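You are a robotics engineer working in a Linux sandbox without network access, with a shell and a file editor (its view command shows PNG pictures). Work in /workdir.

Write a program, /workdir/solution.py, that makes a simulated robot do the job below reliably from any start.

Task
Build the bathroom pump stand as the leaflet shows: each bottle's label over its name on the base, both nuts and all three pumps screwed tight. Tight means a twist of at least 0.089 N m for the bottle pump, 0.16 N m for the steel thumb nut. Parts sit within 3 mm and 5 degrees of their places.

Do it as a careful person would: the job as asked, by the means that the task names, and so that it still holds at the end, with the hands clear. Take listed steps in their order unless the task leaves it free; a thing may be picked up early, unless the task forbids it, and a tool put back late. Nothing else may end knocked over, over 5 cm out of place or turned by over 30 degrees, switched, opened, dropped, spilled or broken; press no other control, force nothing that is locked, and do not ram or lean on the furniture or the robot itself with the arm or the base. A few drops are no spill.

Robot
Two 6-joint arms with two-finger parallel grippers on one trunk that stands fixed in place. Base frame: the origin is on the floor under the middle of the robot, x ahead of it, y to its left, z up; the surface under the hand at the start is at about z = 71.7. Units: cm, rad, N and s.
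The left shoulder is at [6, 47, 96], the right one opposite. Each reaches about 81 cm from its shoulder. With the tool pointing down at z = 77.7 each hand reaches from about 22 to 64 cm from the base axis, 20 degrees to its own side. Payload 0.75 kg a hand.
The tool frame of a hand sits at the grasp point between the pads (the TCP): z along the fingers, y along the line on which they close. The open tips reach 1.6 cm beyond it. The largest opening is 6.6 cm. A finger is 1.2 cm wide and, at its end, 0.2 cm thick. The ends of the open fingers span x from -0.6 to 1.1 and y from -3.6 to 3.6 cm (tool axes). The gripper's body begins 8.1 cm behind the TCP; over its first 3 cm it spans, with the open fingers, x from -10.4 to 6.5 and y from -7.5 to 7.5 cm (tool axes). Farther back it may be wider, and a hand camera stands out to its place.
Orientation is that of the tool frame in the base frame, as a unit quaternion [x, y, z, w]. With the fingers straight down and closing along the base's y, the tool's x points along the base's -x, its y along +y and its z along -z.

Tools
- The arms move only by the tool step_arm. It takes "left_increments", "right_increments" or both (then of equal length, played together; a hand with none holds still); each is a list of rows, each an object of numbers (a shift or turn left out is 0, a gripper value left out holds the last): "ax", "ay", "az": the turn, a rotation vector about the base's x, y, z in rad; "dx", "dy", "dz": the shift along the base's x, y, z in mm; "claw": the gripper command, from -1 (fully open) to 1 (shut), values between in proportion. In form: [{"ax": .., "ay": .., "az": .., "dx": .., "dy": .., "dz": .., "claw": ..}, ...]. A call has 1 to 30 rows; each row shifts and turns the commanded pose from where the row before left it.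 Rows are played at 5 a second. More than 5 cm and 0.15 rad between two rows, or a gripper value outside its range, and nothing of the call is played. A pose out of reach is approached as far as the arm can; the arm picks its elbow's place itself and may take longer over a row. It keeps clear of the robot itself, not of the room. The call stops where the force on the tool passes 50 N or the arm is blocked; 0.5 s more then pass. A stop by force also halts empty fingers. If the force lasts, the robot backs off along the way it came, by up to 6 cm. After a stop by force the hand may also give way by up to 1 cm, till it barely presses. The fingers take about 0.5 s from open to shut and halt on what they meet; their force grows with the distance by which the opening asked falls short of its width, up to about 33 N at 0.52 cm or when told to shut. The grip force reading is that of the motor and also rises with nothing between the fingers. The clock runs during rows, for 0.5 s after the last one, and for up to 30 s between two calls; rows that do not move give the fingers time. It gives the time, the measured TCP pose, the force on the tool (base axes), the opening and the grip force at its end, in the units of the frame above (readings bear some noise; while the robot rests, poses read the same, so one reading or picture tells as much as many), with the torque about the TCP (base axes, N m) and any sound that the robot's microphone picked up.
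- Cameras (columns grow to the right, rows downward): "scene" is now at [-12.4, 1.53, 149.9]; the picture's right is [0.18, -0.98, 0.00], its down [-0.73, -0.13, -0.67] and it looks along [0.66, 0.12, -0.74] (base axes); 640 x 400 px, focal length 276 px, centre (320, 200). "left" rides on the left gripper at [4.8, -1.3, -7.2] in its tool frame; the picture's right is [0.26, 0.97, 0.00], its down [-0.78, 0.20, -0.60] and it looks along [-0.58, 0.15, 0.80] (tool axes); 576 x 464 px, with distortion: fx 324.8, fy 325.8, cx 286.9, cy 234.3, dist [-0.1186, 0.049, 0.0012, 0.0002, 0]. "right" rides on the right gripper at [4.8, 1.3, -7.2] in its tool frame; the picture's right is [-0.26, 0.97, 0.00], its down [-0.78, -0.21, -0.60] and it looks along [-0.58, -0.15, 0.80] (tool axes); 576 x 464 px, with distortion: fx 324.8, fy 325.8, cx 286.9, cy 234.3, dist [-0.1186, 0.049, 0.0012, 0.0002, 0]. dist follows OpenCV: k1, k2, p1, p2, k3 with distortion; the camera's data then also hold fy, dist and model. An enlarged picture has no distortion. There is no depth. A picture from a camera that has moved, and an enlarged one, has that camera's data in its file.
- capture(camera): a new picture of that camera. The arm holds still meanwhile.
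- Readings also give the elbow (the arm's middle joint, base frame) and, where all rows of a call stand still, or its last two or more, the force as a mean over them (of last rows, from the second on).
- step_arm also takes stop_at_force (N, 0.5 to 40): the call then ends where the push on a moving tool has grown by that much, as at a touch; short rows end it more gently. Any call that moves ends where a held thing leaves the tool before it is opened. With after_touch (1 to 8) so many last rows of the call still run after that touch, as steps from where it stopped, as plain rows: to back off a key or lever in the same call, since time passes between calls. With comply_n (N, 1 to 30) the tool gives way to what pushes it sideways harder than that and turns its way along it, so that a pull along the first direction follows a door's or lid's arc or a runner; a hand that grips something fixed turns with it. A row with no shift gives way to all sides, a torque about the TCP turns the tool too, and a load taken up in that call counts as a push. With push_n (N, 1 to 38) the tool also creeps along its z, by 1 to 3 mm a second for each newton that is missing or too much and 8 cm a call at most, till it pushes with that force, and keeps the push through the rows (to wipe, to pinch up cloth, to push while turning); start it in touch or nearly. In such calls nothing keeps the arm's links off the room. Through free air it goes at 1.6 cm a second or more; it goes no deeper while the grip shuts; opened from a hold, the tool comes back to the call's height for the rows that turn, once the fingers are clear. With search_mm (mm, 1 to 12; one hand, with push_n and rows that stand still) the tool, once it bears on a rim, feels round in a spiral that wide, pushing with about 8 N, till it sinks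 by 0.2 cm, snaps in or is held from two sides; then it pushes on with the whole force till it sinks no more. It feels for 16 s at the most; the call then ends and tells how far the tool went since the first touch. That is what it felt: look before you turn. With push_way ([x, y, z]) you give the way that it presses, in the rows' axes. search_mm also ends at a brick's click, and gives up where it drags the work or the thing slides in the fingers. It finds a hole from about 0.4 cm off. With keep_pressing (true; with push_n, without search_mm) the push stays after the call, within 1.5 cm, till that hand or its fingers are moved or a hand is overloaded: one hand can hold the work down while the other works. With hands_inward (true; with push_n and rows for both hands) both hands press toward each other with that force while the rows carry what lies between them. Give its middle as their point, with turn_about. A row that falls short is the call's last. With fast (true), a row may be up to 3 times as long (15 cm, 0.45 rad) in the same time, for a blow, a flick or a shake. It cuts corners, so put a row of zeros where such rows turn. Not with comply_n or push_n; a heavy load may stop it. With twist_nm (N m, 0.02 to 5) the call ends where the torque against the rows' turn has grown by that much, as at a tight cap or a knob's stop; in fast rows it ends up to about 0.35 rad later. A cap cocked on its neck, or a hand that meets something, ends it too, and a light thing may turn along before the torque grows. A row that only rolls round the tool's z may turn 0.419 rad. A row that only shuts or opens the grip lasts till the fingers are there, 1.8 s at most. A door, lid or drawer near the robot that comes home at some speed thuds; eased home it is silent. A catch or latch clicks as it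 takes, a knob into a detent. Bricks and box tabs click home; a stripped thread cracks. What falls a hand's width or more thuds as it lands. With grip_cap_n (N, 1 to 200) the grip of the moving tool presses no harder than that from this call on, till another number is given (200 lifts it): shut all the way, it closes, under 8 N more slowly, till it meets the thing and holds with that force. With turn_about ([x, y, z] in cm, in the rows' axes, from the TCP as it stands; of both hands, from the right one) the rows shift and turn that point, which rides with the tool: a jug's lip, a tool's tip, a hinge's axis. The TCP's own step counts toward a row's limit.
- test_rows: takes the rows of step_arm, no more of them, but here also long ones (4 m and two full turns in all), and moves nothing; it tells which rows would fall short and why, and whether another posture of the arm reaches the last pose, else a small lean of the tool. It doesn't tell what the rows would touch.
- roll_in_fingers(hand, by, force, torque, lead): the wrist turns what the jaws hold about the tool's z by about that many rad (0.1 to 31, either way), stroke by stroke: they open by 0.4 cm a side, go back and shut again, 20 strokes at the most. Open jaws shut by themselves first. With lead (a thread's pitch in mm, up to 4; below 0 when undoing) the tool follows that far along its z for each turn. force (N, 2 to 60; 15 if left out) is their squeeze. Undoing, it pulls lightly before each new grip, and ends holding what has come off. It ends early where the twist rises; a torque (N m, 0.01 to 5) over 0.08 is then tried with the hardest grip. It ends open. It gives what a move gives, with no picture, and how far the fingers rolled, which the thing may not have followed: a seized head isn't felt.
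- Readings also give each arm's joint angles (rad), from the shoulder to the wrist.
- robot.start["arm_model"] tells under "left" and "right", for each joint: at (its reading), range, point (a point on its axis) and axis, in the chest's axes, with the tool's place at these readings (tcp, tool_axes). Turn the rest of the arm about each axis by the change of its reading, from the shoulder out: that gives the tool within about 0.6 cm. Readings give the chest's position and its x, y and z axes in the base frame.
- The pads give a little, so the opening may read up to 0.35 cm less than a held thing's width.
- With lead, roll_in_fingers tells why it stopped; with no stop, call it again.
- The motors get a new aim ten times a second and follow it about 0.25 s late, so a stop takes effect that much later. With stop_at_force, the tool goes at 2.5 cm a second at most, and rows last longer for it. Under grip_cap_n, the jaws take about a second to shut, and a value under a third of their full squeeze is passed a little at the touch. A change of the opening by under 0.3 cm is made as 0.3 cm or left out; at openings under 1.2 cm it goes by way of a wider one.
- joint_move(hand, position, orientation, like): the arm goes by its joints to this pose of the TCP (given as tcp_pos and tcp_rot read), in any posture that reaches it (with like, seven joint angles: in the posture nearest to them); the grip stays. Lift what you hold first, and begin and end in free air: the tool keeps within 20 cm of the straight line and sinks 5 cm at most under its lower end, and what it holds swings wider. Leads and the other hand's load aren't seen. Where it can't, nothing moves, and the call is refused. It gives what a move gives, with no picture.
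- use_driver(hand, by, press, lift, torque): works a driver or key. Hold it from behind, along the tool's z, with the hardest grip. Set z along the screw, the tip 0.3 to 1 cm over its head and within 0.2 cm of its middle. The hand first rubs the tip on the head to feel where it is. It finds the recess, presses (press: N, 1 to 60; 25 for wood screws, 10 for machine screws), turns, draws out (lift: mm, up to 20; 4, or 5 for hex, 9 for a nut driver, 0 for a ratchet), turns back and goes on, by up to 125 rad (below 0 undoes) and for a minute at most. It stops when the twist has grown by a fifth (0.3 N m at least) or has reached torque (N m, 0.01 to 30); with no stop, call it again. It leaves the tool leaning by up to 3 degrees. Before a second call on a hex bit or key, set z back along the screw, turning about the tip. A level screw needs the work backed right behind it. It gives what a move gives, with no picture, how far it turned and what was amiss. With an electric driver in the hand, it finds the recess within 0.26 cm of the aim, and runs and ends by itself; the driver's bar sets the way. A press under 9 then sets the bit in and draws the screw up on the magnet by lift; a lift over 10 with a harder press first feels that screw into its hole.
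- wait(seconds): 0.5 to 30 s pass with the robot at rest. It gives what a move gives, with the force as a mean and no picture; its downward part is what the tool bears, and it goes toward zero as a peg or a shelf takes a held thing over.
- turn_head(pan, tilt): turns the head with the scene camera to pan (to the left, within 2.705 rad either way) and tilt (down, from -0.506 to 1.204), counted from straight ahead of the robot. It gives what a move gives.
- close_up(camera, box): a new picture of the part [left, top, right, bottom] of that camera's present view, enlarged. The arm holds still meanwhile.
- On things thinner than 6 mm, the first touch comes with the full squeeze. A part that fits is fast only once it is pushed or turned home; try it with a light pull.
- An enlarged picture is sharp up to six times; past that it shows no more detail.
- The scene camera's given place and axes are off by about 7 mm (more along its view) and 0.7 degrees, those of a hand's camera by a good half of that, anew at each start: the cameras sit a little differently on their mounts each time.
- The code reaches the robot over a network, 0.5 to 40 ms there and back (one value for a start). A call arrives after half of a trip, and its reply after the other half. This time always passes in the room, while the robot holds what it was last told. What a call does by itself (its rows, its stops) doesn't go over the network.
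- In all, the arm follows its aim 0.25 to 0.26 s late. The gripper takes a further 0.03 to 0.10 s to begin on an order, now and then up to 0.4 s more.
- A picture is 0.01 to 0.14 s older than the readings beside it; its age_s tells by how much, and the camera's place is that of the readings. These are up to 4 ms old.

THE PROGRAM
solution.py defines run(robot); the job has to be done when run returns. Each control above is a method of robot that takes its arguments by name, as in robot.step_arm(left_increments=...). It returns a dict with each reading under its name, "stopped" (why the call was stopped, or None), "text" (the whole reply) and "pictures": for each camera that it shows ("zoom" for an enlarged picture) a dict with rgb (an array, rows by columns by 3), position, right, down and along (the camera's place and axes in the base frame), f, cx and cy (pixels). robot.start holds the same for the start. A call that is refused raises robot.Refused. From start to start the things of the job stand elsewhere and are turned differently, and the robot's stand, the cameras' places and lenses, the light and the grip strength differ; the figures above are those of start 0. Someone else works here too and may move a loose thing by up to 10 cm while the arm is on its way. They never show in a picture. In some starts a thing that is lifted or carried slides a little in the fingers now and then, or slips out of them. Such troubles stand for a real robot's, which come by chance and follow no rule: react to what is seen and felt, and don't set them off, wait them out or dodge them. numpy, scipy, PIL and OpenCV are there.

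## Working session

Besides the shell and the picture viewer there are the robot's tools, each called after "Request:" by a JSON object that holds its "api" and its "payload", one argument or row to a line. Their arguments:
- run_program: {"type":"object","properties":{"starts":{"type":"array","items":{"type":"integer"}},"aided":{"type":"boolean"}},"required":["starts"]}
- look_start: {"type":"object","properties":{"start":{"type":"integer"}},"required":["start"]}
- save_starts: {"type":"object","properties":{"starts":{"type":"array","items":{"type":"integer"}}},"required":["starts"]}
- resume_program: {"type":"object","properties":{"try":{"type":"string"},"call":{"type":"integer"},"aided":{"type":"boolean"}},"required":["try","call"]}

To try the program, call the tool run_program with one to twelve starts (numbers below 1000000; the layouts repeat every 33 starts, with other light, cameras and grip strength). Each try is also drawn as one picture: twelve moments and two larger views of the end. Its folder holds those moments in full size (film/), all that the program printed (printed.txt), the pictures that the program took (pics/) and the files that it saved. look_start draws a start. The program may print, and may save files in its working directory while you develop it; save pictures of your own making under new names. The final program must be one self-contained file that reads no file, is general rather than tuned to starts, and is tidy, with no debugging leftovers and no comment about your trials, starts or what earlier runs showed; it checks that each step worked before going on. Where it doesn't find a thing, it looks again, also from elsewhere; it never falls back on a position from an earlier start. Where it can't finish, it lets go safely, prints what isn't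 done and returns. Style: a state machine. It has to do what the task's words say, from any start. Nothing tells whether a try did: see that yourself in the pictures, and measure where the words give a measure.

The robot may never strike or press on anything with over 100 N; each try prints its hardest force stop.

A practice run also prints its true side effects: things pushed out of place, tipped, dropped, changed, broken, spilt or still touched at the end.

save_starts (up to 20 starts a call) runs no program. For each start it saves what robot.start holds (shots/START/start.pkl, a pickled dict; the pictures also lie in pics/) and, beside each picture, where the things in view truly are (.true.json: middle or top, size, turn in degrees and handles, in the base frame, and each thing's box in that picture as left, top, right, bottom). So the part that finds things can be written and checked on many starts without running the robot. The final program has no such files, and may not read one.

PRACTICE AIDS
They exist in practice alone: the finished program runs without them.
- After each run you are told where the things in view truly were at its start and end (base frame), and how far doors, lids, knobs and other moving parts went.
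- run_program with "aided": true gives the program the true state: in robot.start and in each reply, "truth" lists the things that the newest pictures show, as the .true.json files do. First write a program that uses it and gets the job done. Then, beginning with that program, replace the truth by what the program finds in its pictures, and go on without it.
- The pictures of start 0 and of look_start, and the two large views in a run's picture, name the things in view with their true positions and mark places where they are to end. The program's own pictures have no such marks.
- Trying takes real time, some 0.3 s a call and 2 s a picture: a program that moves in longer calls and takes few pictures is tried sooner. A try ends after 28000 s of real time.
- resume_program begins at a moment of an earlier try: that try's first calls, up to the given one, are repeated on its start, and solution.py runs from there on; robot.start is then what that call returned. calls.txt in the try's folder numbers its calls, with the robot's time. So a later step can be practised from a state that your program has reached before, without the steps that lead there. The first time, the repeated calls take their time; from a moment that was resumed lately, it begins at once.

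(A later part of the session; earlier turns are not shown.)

View /workdir/runs/079_start706/film.png

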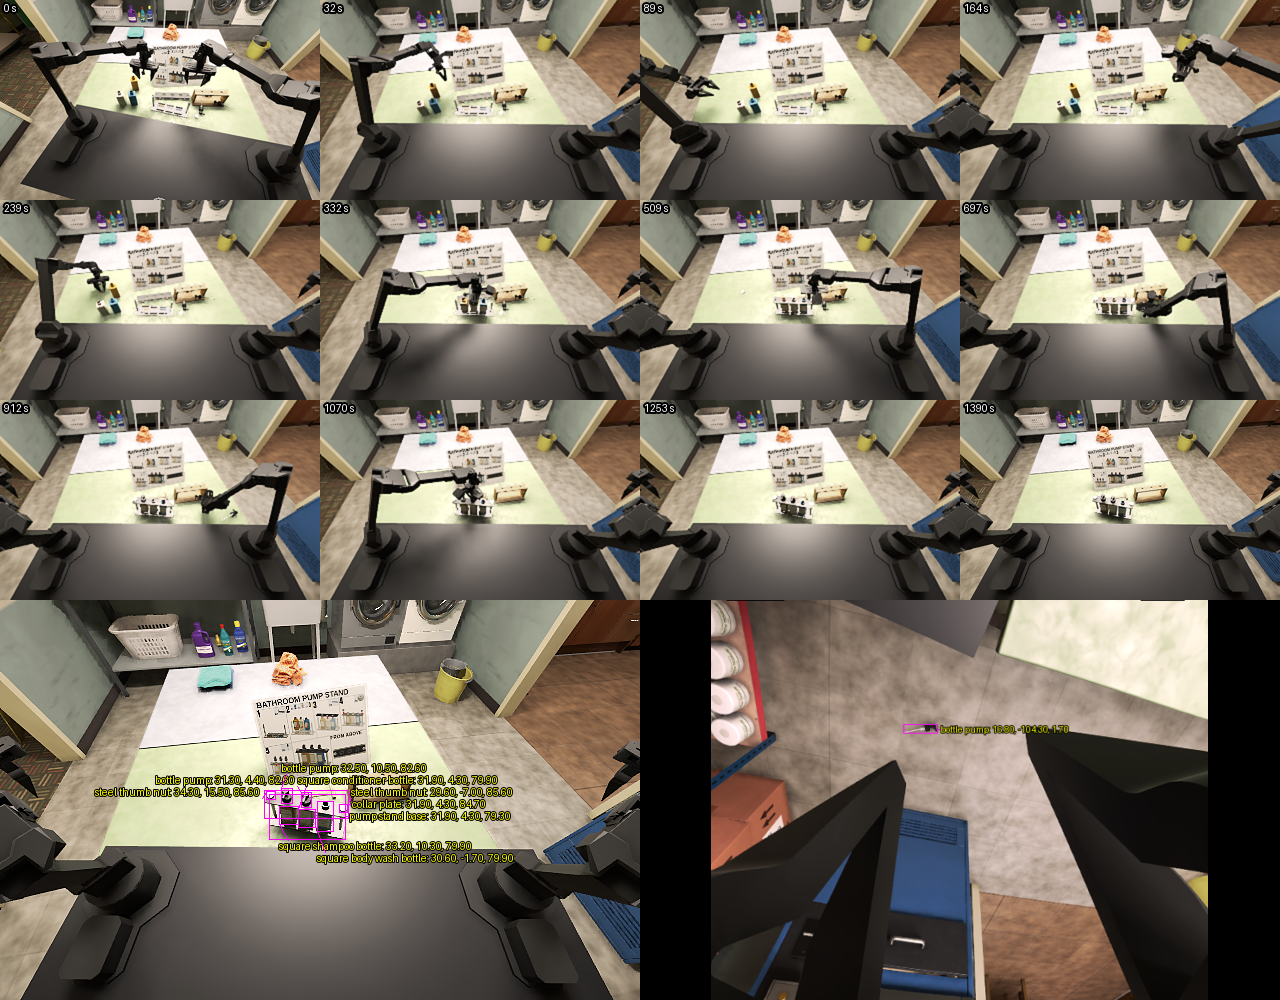

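```bash
cd /workdir; cat tools/mont.py; ls runs/079_start706/pics | sed 's/\..*//' | sort -u | awk -F_ '{print $1"_"$2}' | tail -150 | tr '\n' ' '; echo; awk 'NR>=790 && NR<=930' runs/079_start706/calls.txt | cut -c1-150
```

```text
import sys,glob,cv2,numpy as np,os
d=sys.argv[1]; lo,hi=int(sys.argv[2]),int(sys.argv[3]); step=int(sys.argv[4]) if len(sys.argv)>4 else 1
fs=sorted((f for f in glob.glob(d+'/pics/*.png') if lo<=int(os.path.basename(f).split('_')[0])<=hi), key=lambda f:int(os.path.basename(f).split('_')[0]))[::step]
ims=[]
for f in fs[:30]:
    im=cv2.resize(cv2.imread(f),(300,230)); cv2.putText(im,os.path.basename(f)[:-4],(4,18),0,.6,(0,0,255),2); ims.append(im)
while len(ims)%5: ims.append(np.zeros_like(ims[0]))
cv2.imwrite('v/mont.png',np.vstack([np.hstack(ims[i:i+5]) for i in range(0,len(ims),5)])); print(len(fs))
423_zoom 424_zoom 459_zoom 460_zoom 461_zoom 462_zoom 463_zoom 464_zoom 465_zoom 466_zoom 468_zoom 470_zoom 475_zoom 482_zoom 484_zoom 485_zoom 486_zoom 488_zoom 489_zoom 490_zoom 500_zoom 501_zoom 505_zoom 506_zoom 529_zoom 542_zoom 554_zoom 568_zoom 580_zoom 591_zoom 624_zoom 625_zoom 626_zoom 627_zoom 628_zoom 629_zoom 630_zoom 631_zoom 635_zoom 643_zoom 644_zoom 647_zoom 648_zoom 649_zoom 650_zoom 652_zoom 653_zoom 654_zoom 655_zoom 668_zoom 669_zoom 674_zoom 675_zoom 681_zoom 682_zoom 684_zoom 685_zoom 686_zoom 687_zoom 688_zoom 689_zoom 696_zoom 697_zoom 699_zoom 700_zoom 727_zoom 728_zoom 730_zoom 731_zoom 746_zoom 747_zoom 749_zoom 750_zoom 763_zoom 764_zoom 766_zoom 767_zoom 793_zoom 794_zoom 795_zoom 796_zoom 797_zoom 798_zoom 799_zoom 800_zoom 805_zoom 813_zoom 814_zoom 816_zoom 817_zoom 825_zoom 827_zoom 831_zoom 837_zoom 838_zoom 840_zoom 841_zoom 842_zoom 843_zoom 845_zoom 846_zoom 854_zoom 856_zoom 858_zoom 859_zoom 860_zoom 861_zoom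 862_zoom 863_zoom 864_zoom 866_zoom 869_zoom 871_zoom 874_zoom 880_zoom 881_zoom 883_zoom 884_zoom 885_zoom 886_zoom 888_zoom 889_zoom 890_zoom 891_zoom 900_zoom 901_zoom 904_zoom 905_zoom 916_zoom 917_zoom 919_zoom 920_zoom 921_zoom 922_zoom 923_zoom 924_zoom 934_zoom 935_zoom 938_zoom 939_zoom 966_zoom 967_zoom 969_zoom 970_zoom 982_zoom 983_zoom 985_zoom 986_zoom 997_zoom 998_zoom 
790 919.0 s close_up
791 927.1 s step_arm
792 927.1 s close_up
793 927.1 s close_up
794 932.0 s close_up
795 932.1 s close_up
796 934.7 s step_arm
797 934.7 s close_up
798 934.7 s close_up
799 936.3 s step_arm
800 937.2 s step_arm
801 938.4 s step_arm
802 939.1 s step_arm
803 940.0 s step_arm
804 942.1 s step_arm
805 943.5 s step_arm
806 943.5 s close_up
807 945.3 s step_arm
808 945.3 s close_up
809 950.2 s step_arm
810 950.2 s close_up
811 950.2 s close_up
812 950.2 s close_up
813 950.3 s close_up
814 950.3 s close_up
815 950.3 s close_up
816 950.6 s close_up
817 957.3 s step_arm
818 957.3 s close_up
819 963.2 s step_arm
820 963.2 s close_up
821 968.4 s step_arm
822 968.4 s close_up
823 975.4 s step_arm
824 978.3 s step_arm
825 978.3 s close_up
826 980.1 s step_arm
827 981.6 s step_arm
828 982.5 s step_arm
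829 983.5 s step_arm
830 985.6 s step_arm
831 985.6 s close_up
832 985.6 s close_up
833 990.7 s step_arm
834 990.7 s close_up
835 990.8 s close_up
836 990.8 s close_up
837 990.9 s close_up
838 992.6 s step_arm
839 992.6 s close_up
840 992.7 s close_up
841 992.8 s close_up
842 992.8 s close_up
843 994.2 s step_arm
844 995.7 s step_arm
845 997.5 s step_arm
846 1001.4 s step_arm
847 1003.3 s step_arm
848 1004.1 s step_arm
849 1005.0 s step_arm
850 1006.7 s step_arm
851 1006.7 s close_up
852 1006.8 s close_up
853 1008.8 s step_arm
854 1013.2 s step_arm
855 1013.3 s close_up
856 1013.3 s close_up
857 1016.1 s step_arm
858 1017.1 s step_arm
859 1018.7 s step_arm
860 1019.6 s step_arm
861 1020.6 s step_arm
862 1021.5 s step_arm
863 1022.4 s step_arm
864 1023.4 s step_arm
865 1024.9 s step_arm
866 1024.9 s close_up
867 1024.9 s close_up
868 1026.3 s step_arm
869 1026.3 s close_up
870 1026.3 s close_up
871 1026.8 s close_up
872 1026.8 s close_up
873 1026.9 s close_up
874 1026.9 s close_up
875 1028.3 s step_arm
876 1029.2 s step_arm
877 1030.1 s step_arm
878 1031.1 s step_arm
879 1032.0 s step_arm
880 1033.7 s step_arm
881 1034.4 s step_arm
882 1035.4 s step_arm
883 1037.1 s step_arm
884 1037.1 s close_up
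885 1037.2 s close_up
886 1042.1 s step_arm
887 1045.8 s step_arm
888 1045.8 s close_up
889 1045.9 s close_up
890 1047.6 s step_arm
891 1048.3 s step_arm
892 1049.1 s step_arm
893 1049.8 s step_arm
894 1050.5 s step_arm
895 1051.2 s step_arm
896 1052.0 s step_arm
897 1052.7 s step_arm
898 1054.4 s step_arm
899 1056.0 s step_arm
900 1056.9 s step_arm
901 1059.1 s step_arm
902 1059.8 s step_arm
903 1061.1 s step_arm
904 1061.8 s step_arm
905 1063.0 s step_arm
906 1064.0 s step_arm
907 1064.9 s step_arm
908 1066.0 s step_arm
909 1067.2 s step_arm
910 1068.4 s step_arm
911 1069.3 s step_arm
912 1070.1 s step_arm
913 1071.0 s step_arm
914 1072.8 s step_arm
915 1072.8 s close_up
916 1072.8 s close_up
917 1076.8 s step_arm
918 1076.8 s close_up
919 1076.8 s close_up
920 1079.6 s step_arm
921 1081.2 s step_arm
922 1082.1 s step_arm
923 1083.4 s step_arm
924 1084.4 s step_arm
925 1085.5 s step_arm
926 1086.7 s step_arm
927 1087.7 s step_arm
928 1088.5 s step_arm
929 1089.4 s step_arm
930 1091.2 s step_arm
```

View /workdir/v/last.png

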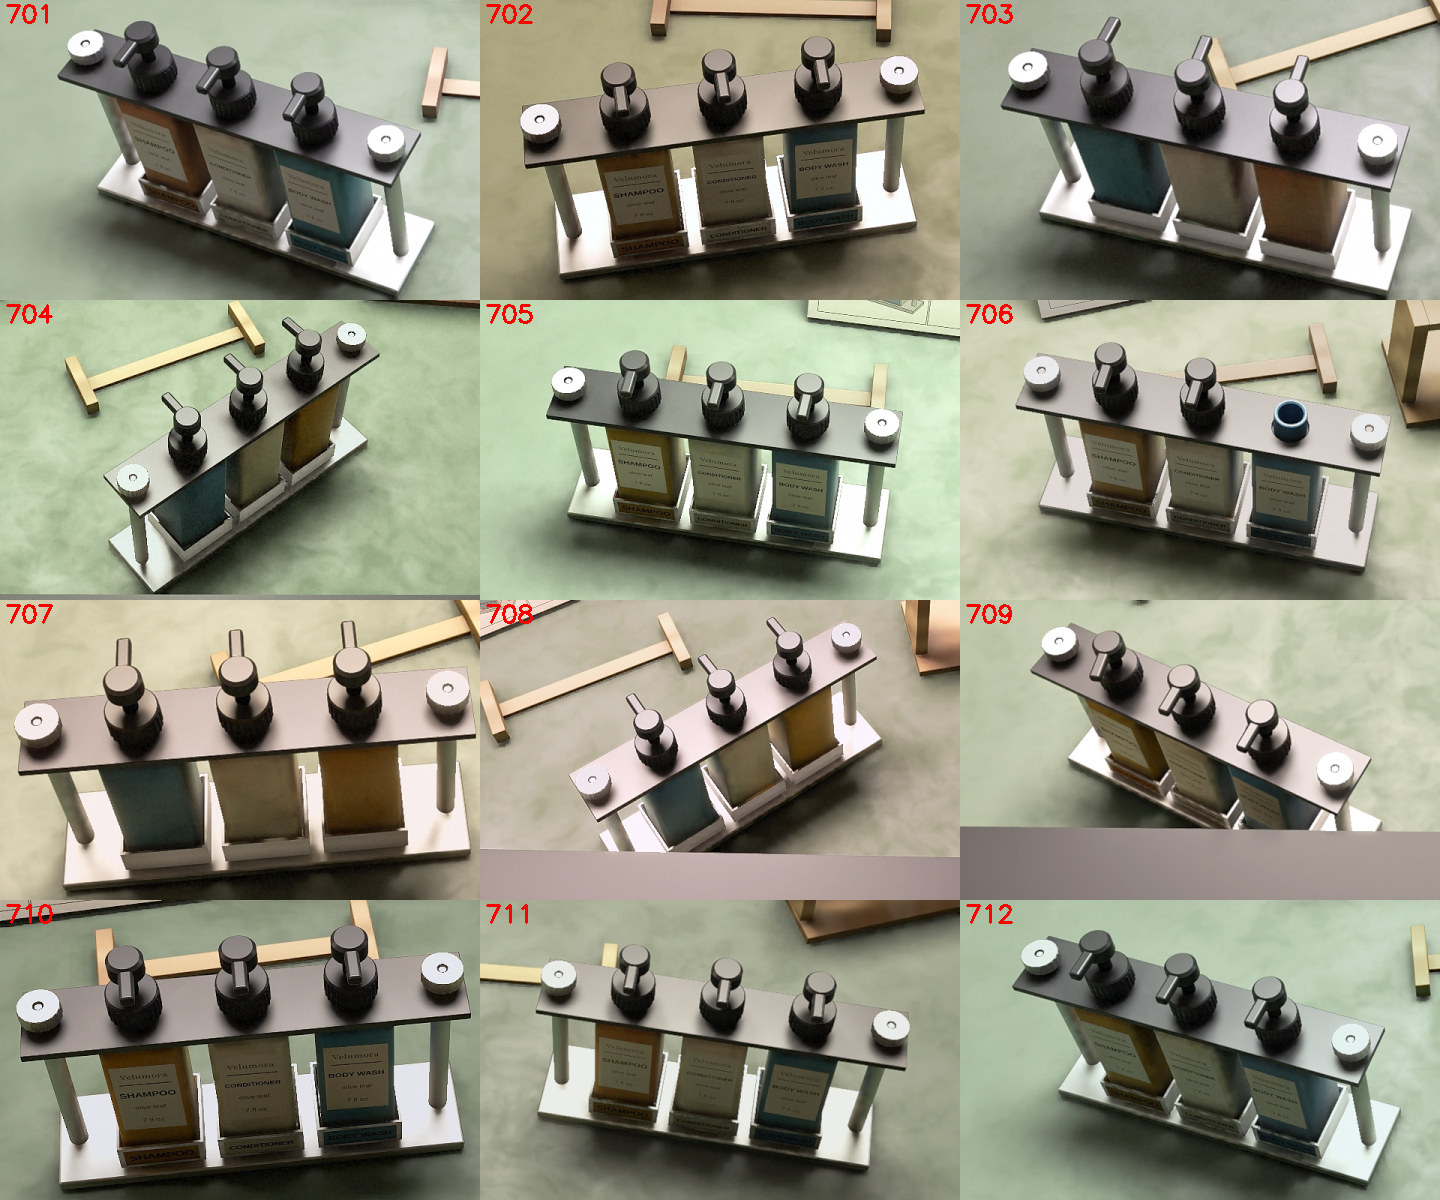

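```bash
cd /workdir; python3 tools/mont.py runs/079_start706 790 860
```

```text
29
```

View /workdir/v/mont.png

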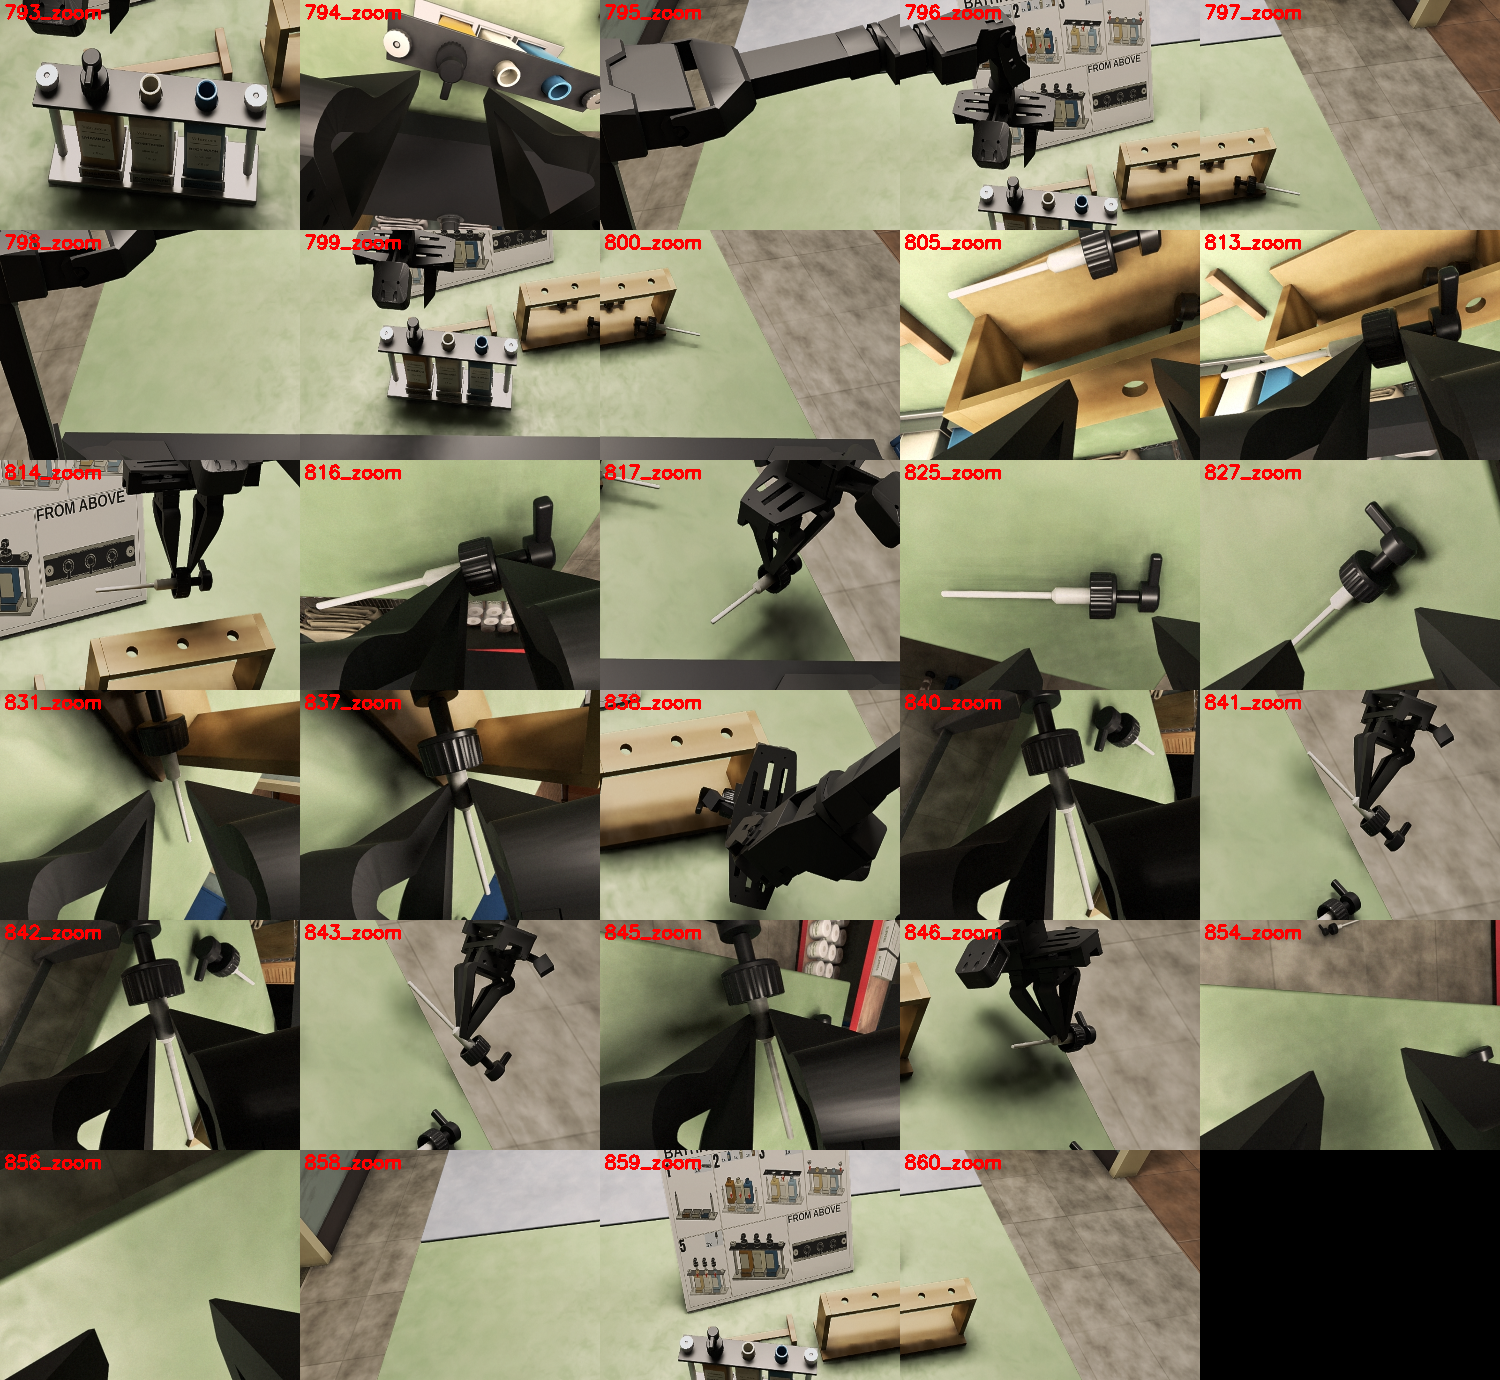

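```bash
cd /workdir; wc -l src/*; sed -n 1,420p src/i_job.py
```

```text
   276 src/a_geometry.py
   174 src/b_parts.py
   180 src/c_view.py
   122 src/d_search.py
   371 src/e_arm.py
   271 src/f_world.py
   462 src/g_plan.py
   664 src/h_eyes.py
   610 src/i_job.py
  3130 total


# ---------------------------------------------------------------------------------------------
# The job, as a state machine
# ---------------------------------------------------------------------------------------------

State = enum.Enum("State", "START CALIBRATE REVIEW CHOOSE EXPLORE EXAMINE SHOVE GRASP CARRY SEAT SET_DOWN "
                           "RELEASE GRIP LIFT TURN RECOVER PUT_BACK INSPECT GIVE_UP FINISH END")

# A narrow place on a part's way into the stand: the z of the part's end that has to enter it, and
# the heights over the slot at which the part is aimed, to which it is led, and below which it is in.
Gate = collections.namedtuple("Gate", "end above into within")
GATES = {"bottle": [Gate(0, 2.3, 0.5, 1.05), Gate(0, 1.0, -0.3, 0.45)],
         "plate": [Gate(0, 2.75, 1.5, 2.0), Gate(0, 2.0, 0.8, 1.3), Gate(0, 1.0, -0.3, 0.45)],
         "nut": [Gate(0, 1.2, -0.1, 0.5)],
         "pump": [Gate(TUBE_END, 10.9, 9.3, 9.85), Gate(TUBE_END, 9.2, 7.6, 8.2), Gate(-2.2, 3.3, 1.7, 2.3),
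                  Gate(0, 1.2, -0.3, 0.45)]}
LEEWAYS = {"bottle": np.array([0.02, 0.02, 0.2, 0.03, 0.03, 0.012]),
           "plate": np.array([0.02, 0.02, 0.2, 0.02, 0.02, 0.004]),
           "nut": np.array([0.02, 0.02, 0.15, 0.03, 0.03, 0.04]),
           "pump": np.array([0.03, 0.03, 0.2, 0.015, 0.015, 0.02]),
           "holder": np.array([0.1, 0.1, 0.15, 0.012, 0.012, 0.03])}

# A thread: the z of its seat, its pitch, the turn that it takes at least, the twist that counts as
# tight and the one that is aimed at, and how far the hand bears down so that the stand doesn't turn
# along; the height, width, force and directions of the grip.
Thread = collections.namedtuple("Thread", "seat pitch run tight aim bearing height width force closings")
THREADS = {"nut": Thread(NUT_SEAT, 0.1, 34.0, 0.16, 0.26, 0.9, 2.05, 2 * NUT_RADIUS, 200, np.arange(24) * PI / 12),
           "pump": Thread(PUMP_SEAT, 0.4, 10.5, 0.089, 0.18, 0.5, 2.35, 2 * COLLAR_RADIUS, 21, (-PI / 2, PI / 2))}
# A pump is tight after two full turns and the lead; it turns idly at first if its thread hasn't caught.
SPOUT_LEAD, IDLE_TURN = 0.03, 0.28
# How often a pump may be set on anew; a lift in which it catches counts threefold.
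LIFTS = 7


def anywhere(_):
    return True


class Job:
    """Each state is a method that does one step, checks it, and gives the next state; a fault leads to RECOVER."""

    def __init__(self, robot):
        self.rig = Rig(robot)
        self.world = World(self.rig.arms[0].shoulder[2])
        self.planner = Planner(self.rig.arms, self.world)
        self.driver = Driver(self.rig, self.planner)
        self.eyes = Eyes(self.rig, self.world, self.driver)
        self.thing = self.pick = self.place = self.aside = self.stand_at_grip = None
        self.span, self.offset = (0, 0), EYE
        self.tries = collections.Counter()
        self.calibrated = self.given_up = False

    def run(self, state=State.START):
        while state is not State.END:
            self.tries[state] += 1
            try:
                state = getattr(self, state.name.lower())()
            except Exception as trouble:
                print(f"{state.name.lower()}: {trouble}")
                if state in (State.GRASP, State.CARRY, State.SEAT, State.SET_DOWN) and self.place:
                    self.planner.mishaps.append(self.pick if state is State.GRASP else self.place)
                state = State.RECOVER if self.tries[State.RECOVER] < 80 else State.FINISH

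    def start(self):
        """Takes the arms out of the scene camera's sight."""
        for arm in self.rig.arms:
            self.driver.park(arm)
        self.eyes.turn_head(0.95 if self.tries[State.START] % 2 else 1.05)
        return State.CALIBRATE if self.tries[State.START] < 5 else State.GIVE_UP

    def calibrate(self):
        world = self.world
        self.eyes.first_survey()
        for _ in range(4):
            if world.base.pose is None:
                self.eyes.explore(world.base)
        self.calibrated = world.base.pose is not None and self.eyes.calibrate()
        return State.REVIEW if self.calibrated else State.START

    def review(self):
        self.eyes.review()
        return State.CHOOSE

    def choose(self):
        """Picks what to do next, keeping to the leaflet's order."""
        world = self.world
        step = next(([t for t in step if not t.done] for step in world.steps if not all(t.done for t in step)), [])
        if self.given_up or not step:
            step = [world.holder] if world.holder_away else []
        if not step:
            return State.FINISH if self.given_up else State.INSPECT
        lost = [t for t in [world.base] + step + [world.holder] + world.parts if t.pose is None]
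        curious = lost and self.tries[State.EXPLORE] < (20 if world.holder in lost else 8)
        if world.base in lost or curious and lost[0] not in world.nuts + world.pumps:
            return self._seek(lost[0])
        if self.tries[State.CHOOSE] > 250:
            return State.GIVE_UP
        self.thing = next((t for t in step if t.slot is not None), None)
        if self.thing:
            return State.GRIP
        strangers = [t for t in world.loose + [world.holder] if t.solid and not t.examined]
        if strangers and not self.given_up:
            hands = [arm.tool[:3, 3] for arm in self.rig.arms]
            self.thing = min(strangers, key=lambda t: norm(hands - t.pose[:3, 3], axis=1).min())
            return State.EXAMINE
        if curious:
            return self._seek(lost[self.tries[State.EXPLORE] % len(lost)])
        if step[0] in world.bottles:
            state = self._sort_bottles(step) or self._place_base() or self._make_room()
            if state:
                return state
        known = sorted((t for t in step if t.solid), key=lambda t: norm(t.pose[:3, 3] - world.base.pose[:3, 3]))
        for bold in (False, True):
            state = any_of(self._fetch(thing, bold=bold) for thing in known) or self._clear_for(known, bold)
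            if state:
                return state
        if len(known) < len(step):
            return self._seek(lost[0])
        self.tries[State.CHOOSE, known[0]] += 1
        if self.tries[State.CHOOSE, known[0]] > 2:
            return State.GIVE_UP
        for arm in self.rig.arms:
            self.driver.park(arm)
        self.eyes.refute(known[0])
        return State.REVIEW

    def _seek(self, thing):
        self.thing = thing
        return State.EXPLORE if self.tries[State.EXPLORE] < 45 else State.GIVE_UP

    def _sort_bottles(self, bottles):
        """Tells the loose bottles apart by their colours, once all are found."""
        for bottle in bottles:
            if bottle.pose is None:
                return self._seek(bottle)
        for bottle, found in zip(bottles, sorted((dict(vars(b)) for b in bottles), key=lambda b: b["warmth"])):
            vars(bottle).update(found, name=bottle.name)
        return None

    def _place_base(self):
        """Plans to move the empty base if it stands awkwardly."""
        world = self.world
        if world.mounted or self.tries[State.SHOVE] > 2 or self.planner.awkwardness(world.base.pose) < 1:
            return None
        visits = self.planner.slide()
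        if visits:
            self.pick, self.place = visits
        return visits and State.SHOVE

    def _make_room(self):
        """Takes away the small parts that the growing stand would put out of reach."""
        world = self.world
        for thing in world.nuts + world.pumps:
            near = thing in world.loose and thing.solid.gap(world.base.solid, 14) < 14
            if near and not self._stays_in_reach(thing, thing.pose):
                state = self._fetch(thing, functools.partial(self._stays_in_reach, thing)) or self._clear_for([thing])
                if state:
                    return state
        return None

    def _stays_in_reach(self, thing, where):
        others = [t for t in self.world.loose + [self.world.holder] if t is not thing]
        with self.world.supposing([(thing, where)], others, finished=thing in self.world.nuts + self.world.pumps):
            return self.planner.can_take(thing)

    def _fetch(self, thing, aside=None, bold=False):
        """Plans to bring a thing to its slot, or to a place that aside accepts; gives the state to go on with."""
        if thing.moves > 7:
            return None
        if not thing.front_known:
            aside = aside or (lambda where: where[2, 2] > 0.9)
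        route = self.planner.route(thing, aside=aside, bold=bold)
        if not route:
            return None
        futile = route[1].slot is None and norm(difference(route[1].where, thing.pose) * (1, 1, 1, 8, 8, 8)) < 3
        if futile and thing.moves and not (bold or aside):
            return None
        self.thing, self.aside, (self.pick, self.place) = thing, aside, route
        return State.GRASP

    def _clear_for(self, things, bold=False, depth=2):
        """Plans to move something that keeps the hands from one of these things."""
        def frees(thing, blocker, others, where):
            with self.world.supposing([(blocker, where)], others):
                free = self.planner.can_take(thing)
            return free and self._stays_in_reach(blocker, where)

        stuck = []
        for thing in things:
            blockers = self.planner.blockers(thing)
            for blocker in blockers:
                others = [t for t in blockers if t is not blocker]
                state = self._fetch(blocker, functools.partial(frees, thing, blocker, others), bold)
                if state:
                    return state
            stuck += [t for t in blockers if t not in stuck + things]
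        return self._clear_for(stuck, bold, depth - 1) if stuck and depth else None

    def explore(self):
        """Seeks a lost thing: by turns with the arms out of the scene camera's sight, and with a hand."""
        if self.tries[State.EXPLORE] % 9 == 0:
            self.eyes.refuted.clear()
            return State.RECOVER
        self.eyes.explore(self.thing)
        return State.CHOOSE

    def examine(self):
        thing, world = self.thing, self.world
        self.eyes.examine(thing)
        if thing.pose is None:
            raise Mishap(f"the {thing.kind.name} isn't where it was thought")
        slot = world.slot_at(thing, thing.pose) if thing in world.parts else None
        if slot is not None:
            world.mount(thing, slot)
        return State.CHOOSE

    def shove(self):
        """Slides the empty base, which is too heavy to lift, to a better place; it is then sought anew."""
        world, (arm, grasp, _, _, opening, way, *_) = self.world, self.pick
        self.driver.get_clear(arm)
        arm.set_opening(opening)
        self.driver.travel(arm, arm.solve(pose(way[-1]) @ world.base.pose @ grasp.tool))
        self.eyes.see_stand(arm, world.base.pose @ pose(grasp.tool[:3, 3]))
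        self.driver.reach(arm, world.base.pose @ grasp.tool, way)
        for other in [t for t in world.loose + [world.holder] if t.solid and t.solid.gap(world.base.solid, 7) < 7]:
            other.examined = False
        arm.set_opening(0, grip_cap_n=200)
        if abs(arm.opening - grasp.width) > 0.4:
            raise Mishap("the fingers didn't close on the base")
        held, aim, leeway = inv(arm.tool) @ world.base.pose, shift(z=0.6) @ self.place.where, LEEWAYS["holder"]
        lag = difference(aim, arm.press(held, aim, leeway)) * (1, 1, 0, 0, 0, 1)
        world.move(world.base, levelled(arm.press(held, nudged(aim, lag / max(1, norm(lag) / 2)), leeway)))
        arm.relax()
        arm.set_opening(self.place.opening)
        self.driver.pass_through(arm, arm.tool, self.place.empty_way)
        self.driver.park(arm)
        world.base.lose()
        return State.REVIEW

    def grasp(self):
        thing, (arm, grasp, _, _, opening, empty_way, loaded_way, _) = self.thing, self.pick
        self.driver.get_clear(arm)
        arm.set_opening(opening)
        self.driver.travel(arm, arm.solve(pose(empty_way[-1]) @ thing.pose @ grasp.tool))
        view = self.eyes.hand(arm, thing.solid.points)
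        if not self.eyes.adjust(thing, [view], (0.25, 0.25, 0.06, 0.015, 0.015, 0.03)):
            self.tries[State.GRASP, thing] += 1
            if self.tries[State.GRASP, thing] % 3:
                thing.doubt()
                raise Mishap(f"the {thing.name} isn't where it was")
        if thing is self.world.holder and self.world.holder_home is None:
            self.world.holder_home = shift(z=max(self.world.table - thing.solid.low[2], 0)) @ thing.pose
        thing.moves += 1
        for other in [t for t in self.world.loose if t.solid.gap(thing.solid, 1.5) < 1.5]:
            other.examined = False
        self.driver.reach(arm, thing.pose @ grasp.tool, empty_way)
        self._take_hold()
        height = arm.tool[2, 3] + loaded_way[-1][2]
        self.driver.pass_through(arm, arm.tool, loaded_way)
        stuck = self.world.on_stand(thing.pose) and arm.tool[2, 3] < height - 1.2
        if stuck:
            self.place = self.pick._replace(where=thing.pose)
        return State.SET_DOWN if stuck else State.CARRY

    def _take_hold(self):
        thing, arm, grasp = self.thing, self.pick.arm, self.pick.grasp
        held = grasp._replace(tool=inv(thing.pose) @ arm.tool)
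        arm.set_opening(0, grip_cap_n=200)
        if not -0.45 < arm.opening - grasp.width < 0.25 or arm.opening < 0.08:
            arm.set_opening(self.pick.opening)
            raise Mishap(f"the fingers didn't close on the {thing.name}")
        arm.load = Load(thing, held, self.world.body(thing), thing.pose)

    def _replan(self, arm):
        """Looks at the load, and plans its place anew if it sits otherwise than planned; tells if it did."""
        self.eyes.see_load(arm)
        if self.place and norm(difference(arm.load.grasp.tool, self.place.grasp.tool) * (1, 1, 1, 5, 5, 5)) < 0.6:
            return False
        route = (self.planner.route(self.thing, arm, self.aside, bold=True)
                 or self.planner.route(self.thing, arm, anywhere, bold=True))
        if not route:
            raise Mishap(f"there is no place for the {self.thing.name}")
        self.place = route[1]
        return True

    def carry(self):
        arm = self.pick.arm
        self._replan(arm)
        where, way = self.place.where, self.place.loaded_way
        for grasp in (arm.load.grasp, self.place.grasp):
            q = arm.solve(pose(way[-1]) @ where @ grasp.tool)
            if q is not None:
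                break
        self.driver.travel(arm, q)
        if self._replan(arm):
            return State.CARRY
        return State.SET_DOWN if self.place.slot is None or self.thing is self.world.holder else State.SEAT

    def set_down(self):
        """Lowers the load onto the table; it may touch a little earlier where a new look has found the place free."""
        arm, where, leeway = self.place.arm, self.place.where, LEEWAYS["holder"]
        held, early = inv(arm.load.grasp.tool), 0.6 + 0.4 * self.tries[self.thing, self.thing.moves]
        self.driver.pass_through(arm, where @ inv(held), self.place.loaded_way[:1])
        arm.steer(held, shift(z=0.5) @ where, leeway, 0.4, 3)
        if arm.press(held, shift(z=-0.1) @ where, leeway)[2, 3] > where[2, 3] + early:
            raise Mishap(f"the {self.thing.name} doesn't reach the table")
        return State.RELEASE

    def seat(self):
        """Leads the part through one narrow place after another; where it hangs, lifts it and aims anew."""
        arm, gates, misses, aimed = self.place.arm, GATES[self.thing.kind.name], 0, False
        self.offset = EYE
        self.eyes.see_stand(arm, self.place.where)
        if not self._is_in_bottle(arm):
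            self.driver.pass_through(arm, self._slot() @ arm.load.grasp.tool, self.place.loaded_way[:1])
        while self._height() > gates[-1].within:
            gate = next(gate for gate in gates if self._height() > gate.within)
            if not aimed:
                self._aim(gate)
            aimed = (self._lower(gate.end, gate.into) < gate.within
                     or misses % 3 == 2 and self._feel_in() < gate.within)
            if aimed and self._is_beside(gate):
                self.driver.pass_through(arm, arm.tool, [UP * (gate.above - self._height())])
                aimed = False
            if not aimed:
                misses += 1
                self._lower(gate.end, gate.above + 0.6)
                arm.take_stock()
                if misses > (3 if self._is_in_bottle(arm) else 11):
                    raise Mishap(f"the {self.thing.name} doesn't go in")
                self.offset = pose(put(turn_z(2.4 * misses), (0.12 * (misses > 2), 0, 0)))
        if self._height() > 0.2 and self.thing not in self.world.pumps:
            self._lower(0, gates[-1].into)
        return State.RELEASE

    def _slot(self):
        return self.world.base.pose @ self.offset @ self.place.slot

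    def _height(self):
        """How high the part in the hand is over its slot."""
        arm = self.place.arm
        return (arm.tool @ inv(arm.load.grasp.tool))[2, 3] - self._slot()[2, 3]

    def _is_beside(self, gate):
        """Tells whether the part's end has slid down outside this narrow place."""
        arm, end = self.place.arm, (0, 0, gate.end)
        return norm((put(arm.tool @ inv(arm.load.grasp.tool), end) - put(self._slot(), end))[:2]) > 0.85

    def _aim(self, gate):
        arm, aim = self.place.arm, shift(z=gate.end + gate.above)
        self.eyes.see_load(arm)
        self.eyes.see_stand(arm, self._slot() @ aim)
        held = inv(arm.load.grasp.tool) @ shift(z=gate.end)
        arm.steer(held, self._slot() @ aim, LEEWAYS[self.thing.kind.name], 0.08, 5)

    def _lower(self, end, height):
        arm, leeway = self.place.arm, LEEWAYS[self.thing.kind.name]
        arm.press(inv(arm.load.grasp.tool) @ shift(z=end), self._slot() @ shift(z=end + height), leeway)
        return self._height()

    def _feel_in(self):
        """Lets the hand feel round for the opening under a light push."""
        arm = self.place.arm
        self.rig.call("step_arm", **{arm.side + "_increments": [{"dx": 0.0}] * 2}, push_n=5, search_mm=3,
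                      push_way=[0, 0, -1])
        arm.forget_command(-UP)
        return self._height()

    def release(self):
        """Lets go, draws back, and sees whether the thing stays where it was put."""
        thing, world, arm = self.thing, self.world, self.place.arm
        mounts = self.place.slot is not None and thing is not world.holder
        world.move(thing, world.base.pose @ self.place.slot if mounts else self.place.where)
        if mounts and thing in world.pumps:
            thing.set_pose(pose(thing.pose[:3, 3], levelled(arm.tool @ inv(arm.load.grasp.tool))[:3, :3]))
        for other in [thing] + (world.riders() if thing is world.holder else []):
            other.doubt()
        arm.load, thing.twisted = None, 0.0
        arm.relax()
        arm.set_opening(self.place.opening)
        self.driver.pass_through(arm, arm.tool, self.place.empty_way)
        if not (mounts and self._still_mounted(arm)):
            return State.EXAMINE
        return State.REVIEW if thing.done else State.GRIP

    def _still_mounted(self, arm):
        """Looks at the part on the stand and notes how it sits; tells whether it is in its place."""
        seen = self.eyes.see_mounted(arm, self.thing)
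        slot = None if seen is None else self.world.slot_at(self.thing, seen)
        if slot is None:
            self.thing.doubt()
            return False
        self.world.mount(self.thing, slot)
        self.thing.set_pose(pose(seen[:3, 3], self.thing.pose[:3, :3]))
        return True

    def _turns_to_front(self):
        """The turns that would aim the spout of a pump that has to be set on anew; else nothing."""
        thing = self.thing
        turn = wrap(heading(thing.slot[:3, 0]) - SPOUT_LEAD)
        free = self.tries[State.LIFT, thing] < LIFTS and not thing.twisted
        amiss = free and abs(turn) > 0.04 + 0.006 * self.tries[thing]
        if thing in self.world.pumps and (amiss or is_perched(thing.slot)):
            return [turn, turn - 2 * PI * np.sign(turn)]
        return []

    def grip(self):
        """Brings the open fingers down round a nut or a pump's collar."""
        thing, turns = self.thing, self._turns_to_front()
        thread, rise = THREADS[thing.kind.name], 1.6 if turns else 0
        found = any_of(self.planner.stroke(thing, thread, turns or [2 * PI], rise, skew) for skew in (0, -0.45, 0.45))
        self.tries[thing] += 1
        if not found or self.tries[thing] > 40:
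            self.tries[State.LIFT, thing] = LIFTS
            return State.GRIP if turns and self.tries[thing] < 40 else State.GIVE_UP
        self.place, self.span = found
        arm, grasp, way = self.place.arm, self.place.grasp, self.place.empty_way
        self.driver.get_clear(arm)
        if abs(arm.opening - self.place.opening) > 0.3:
```

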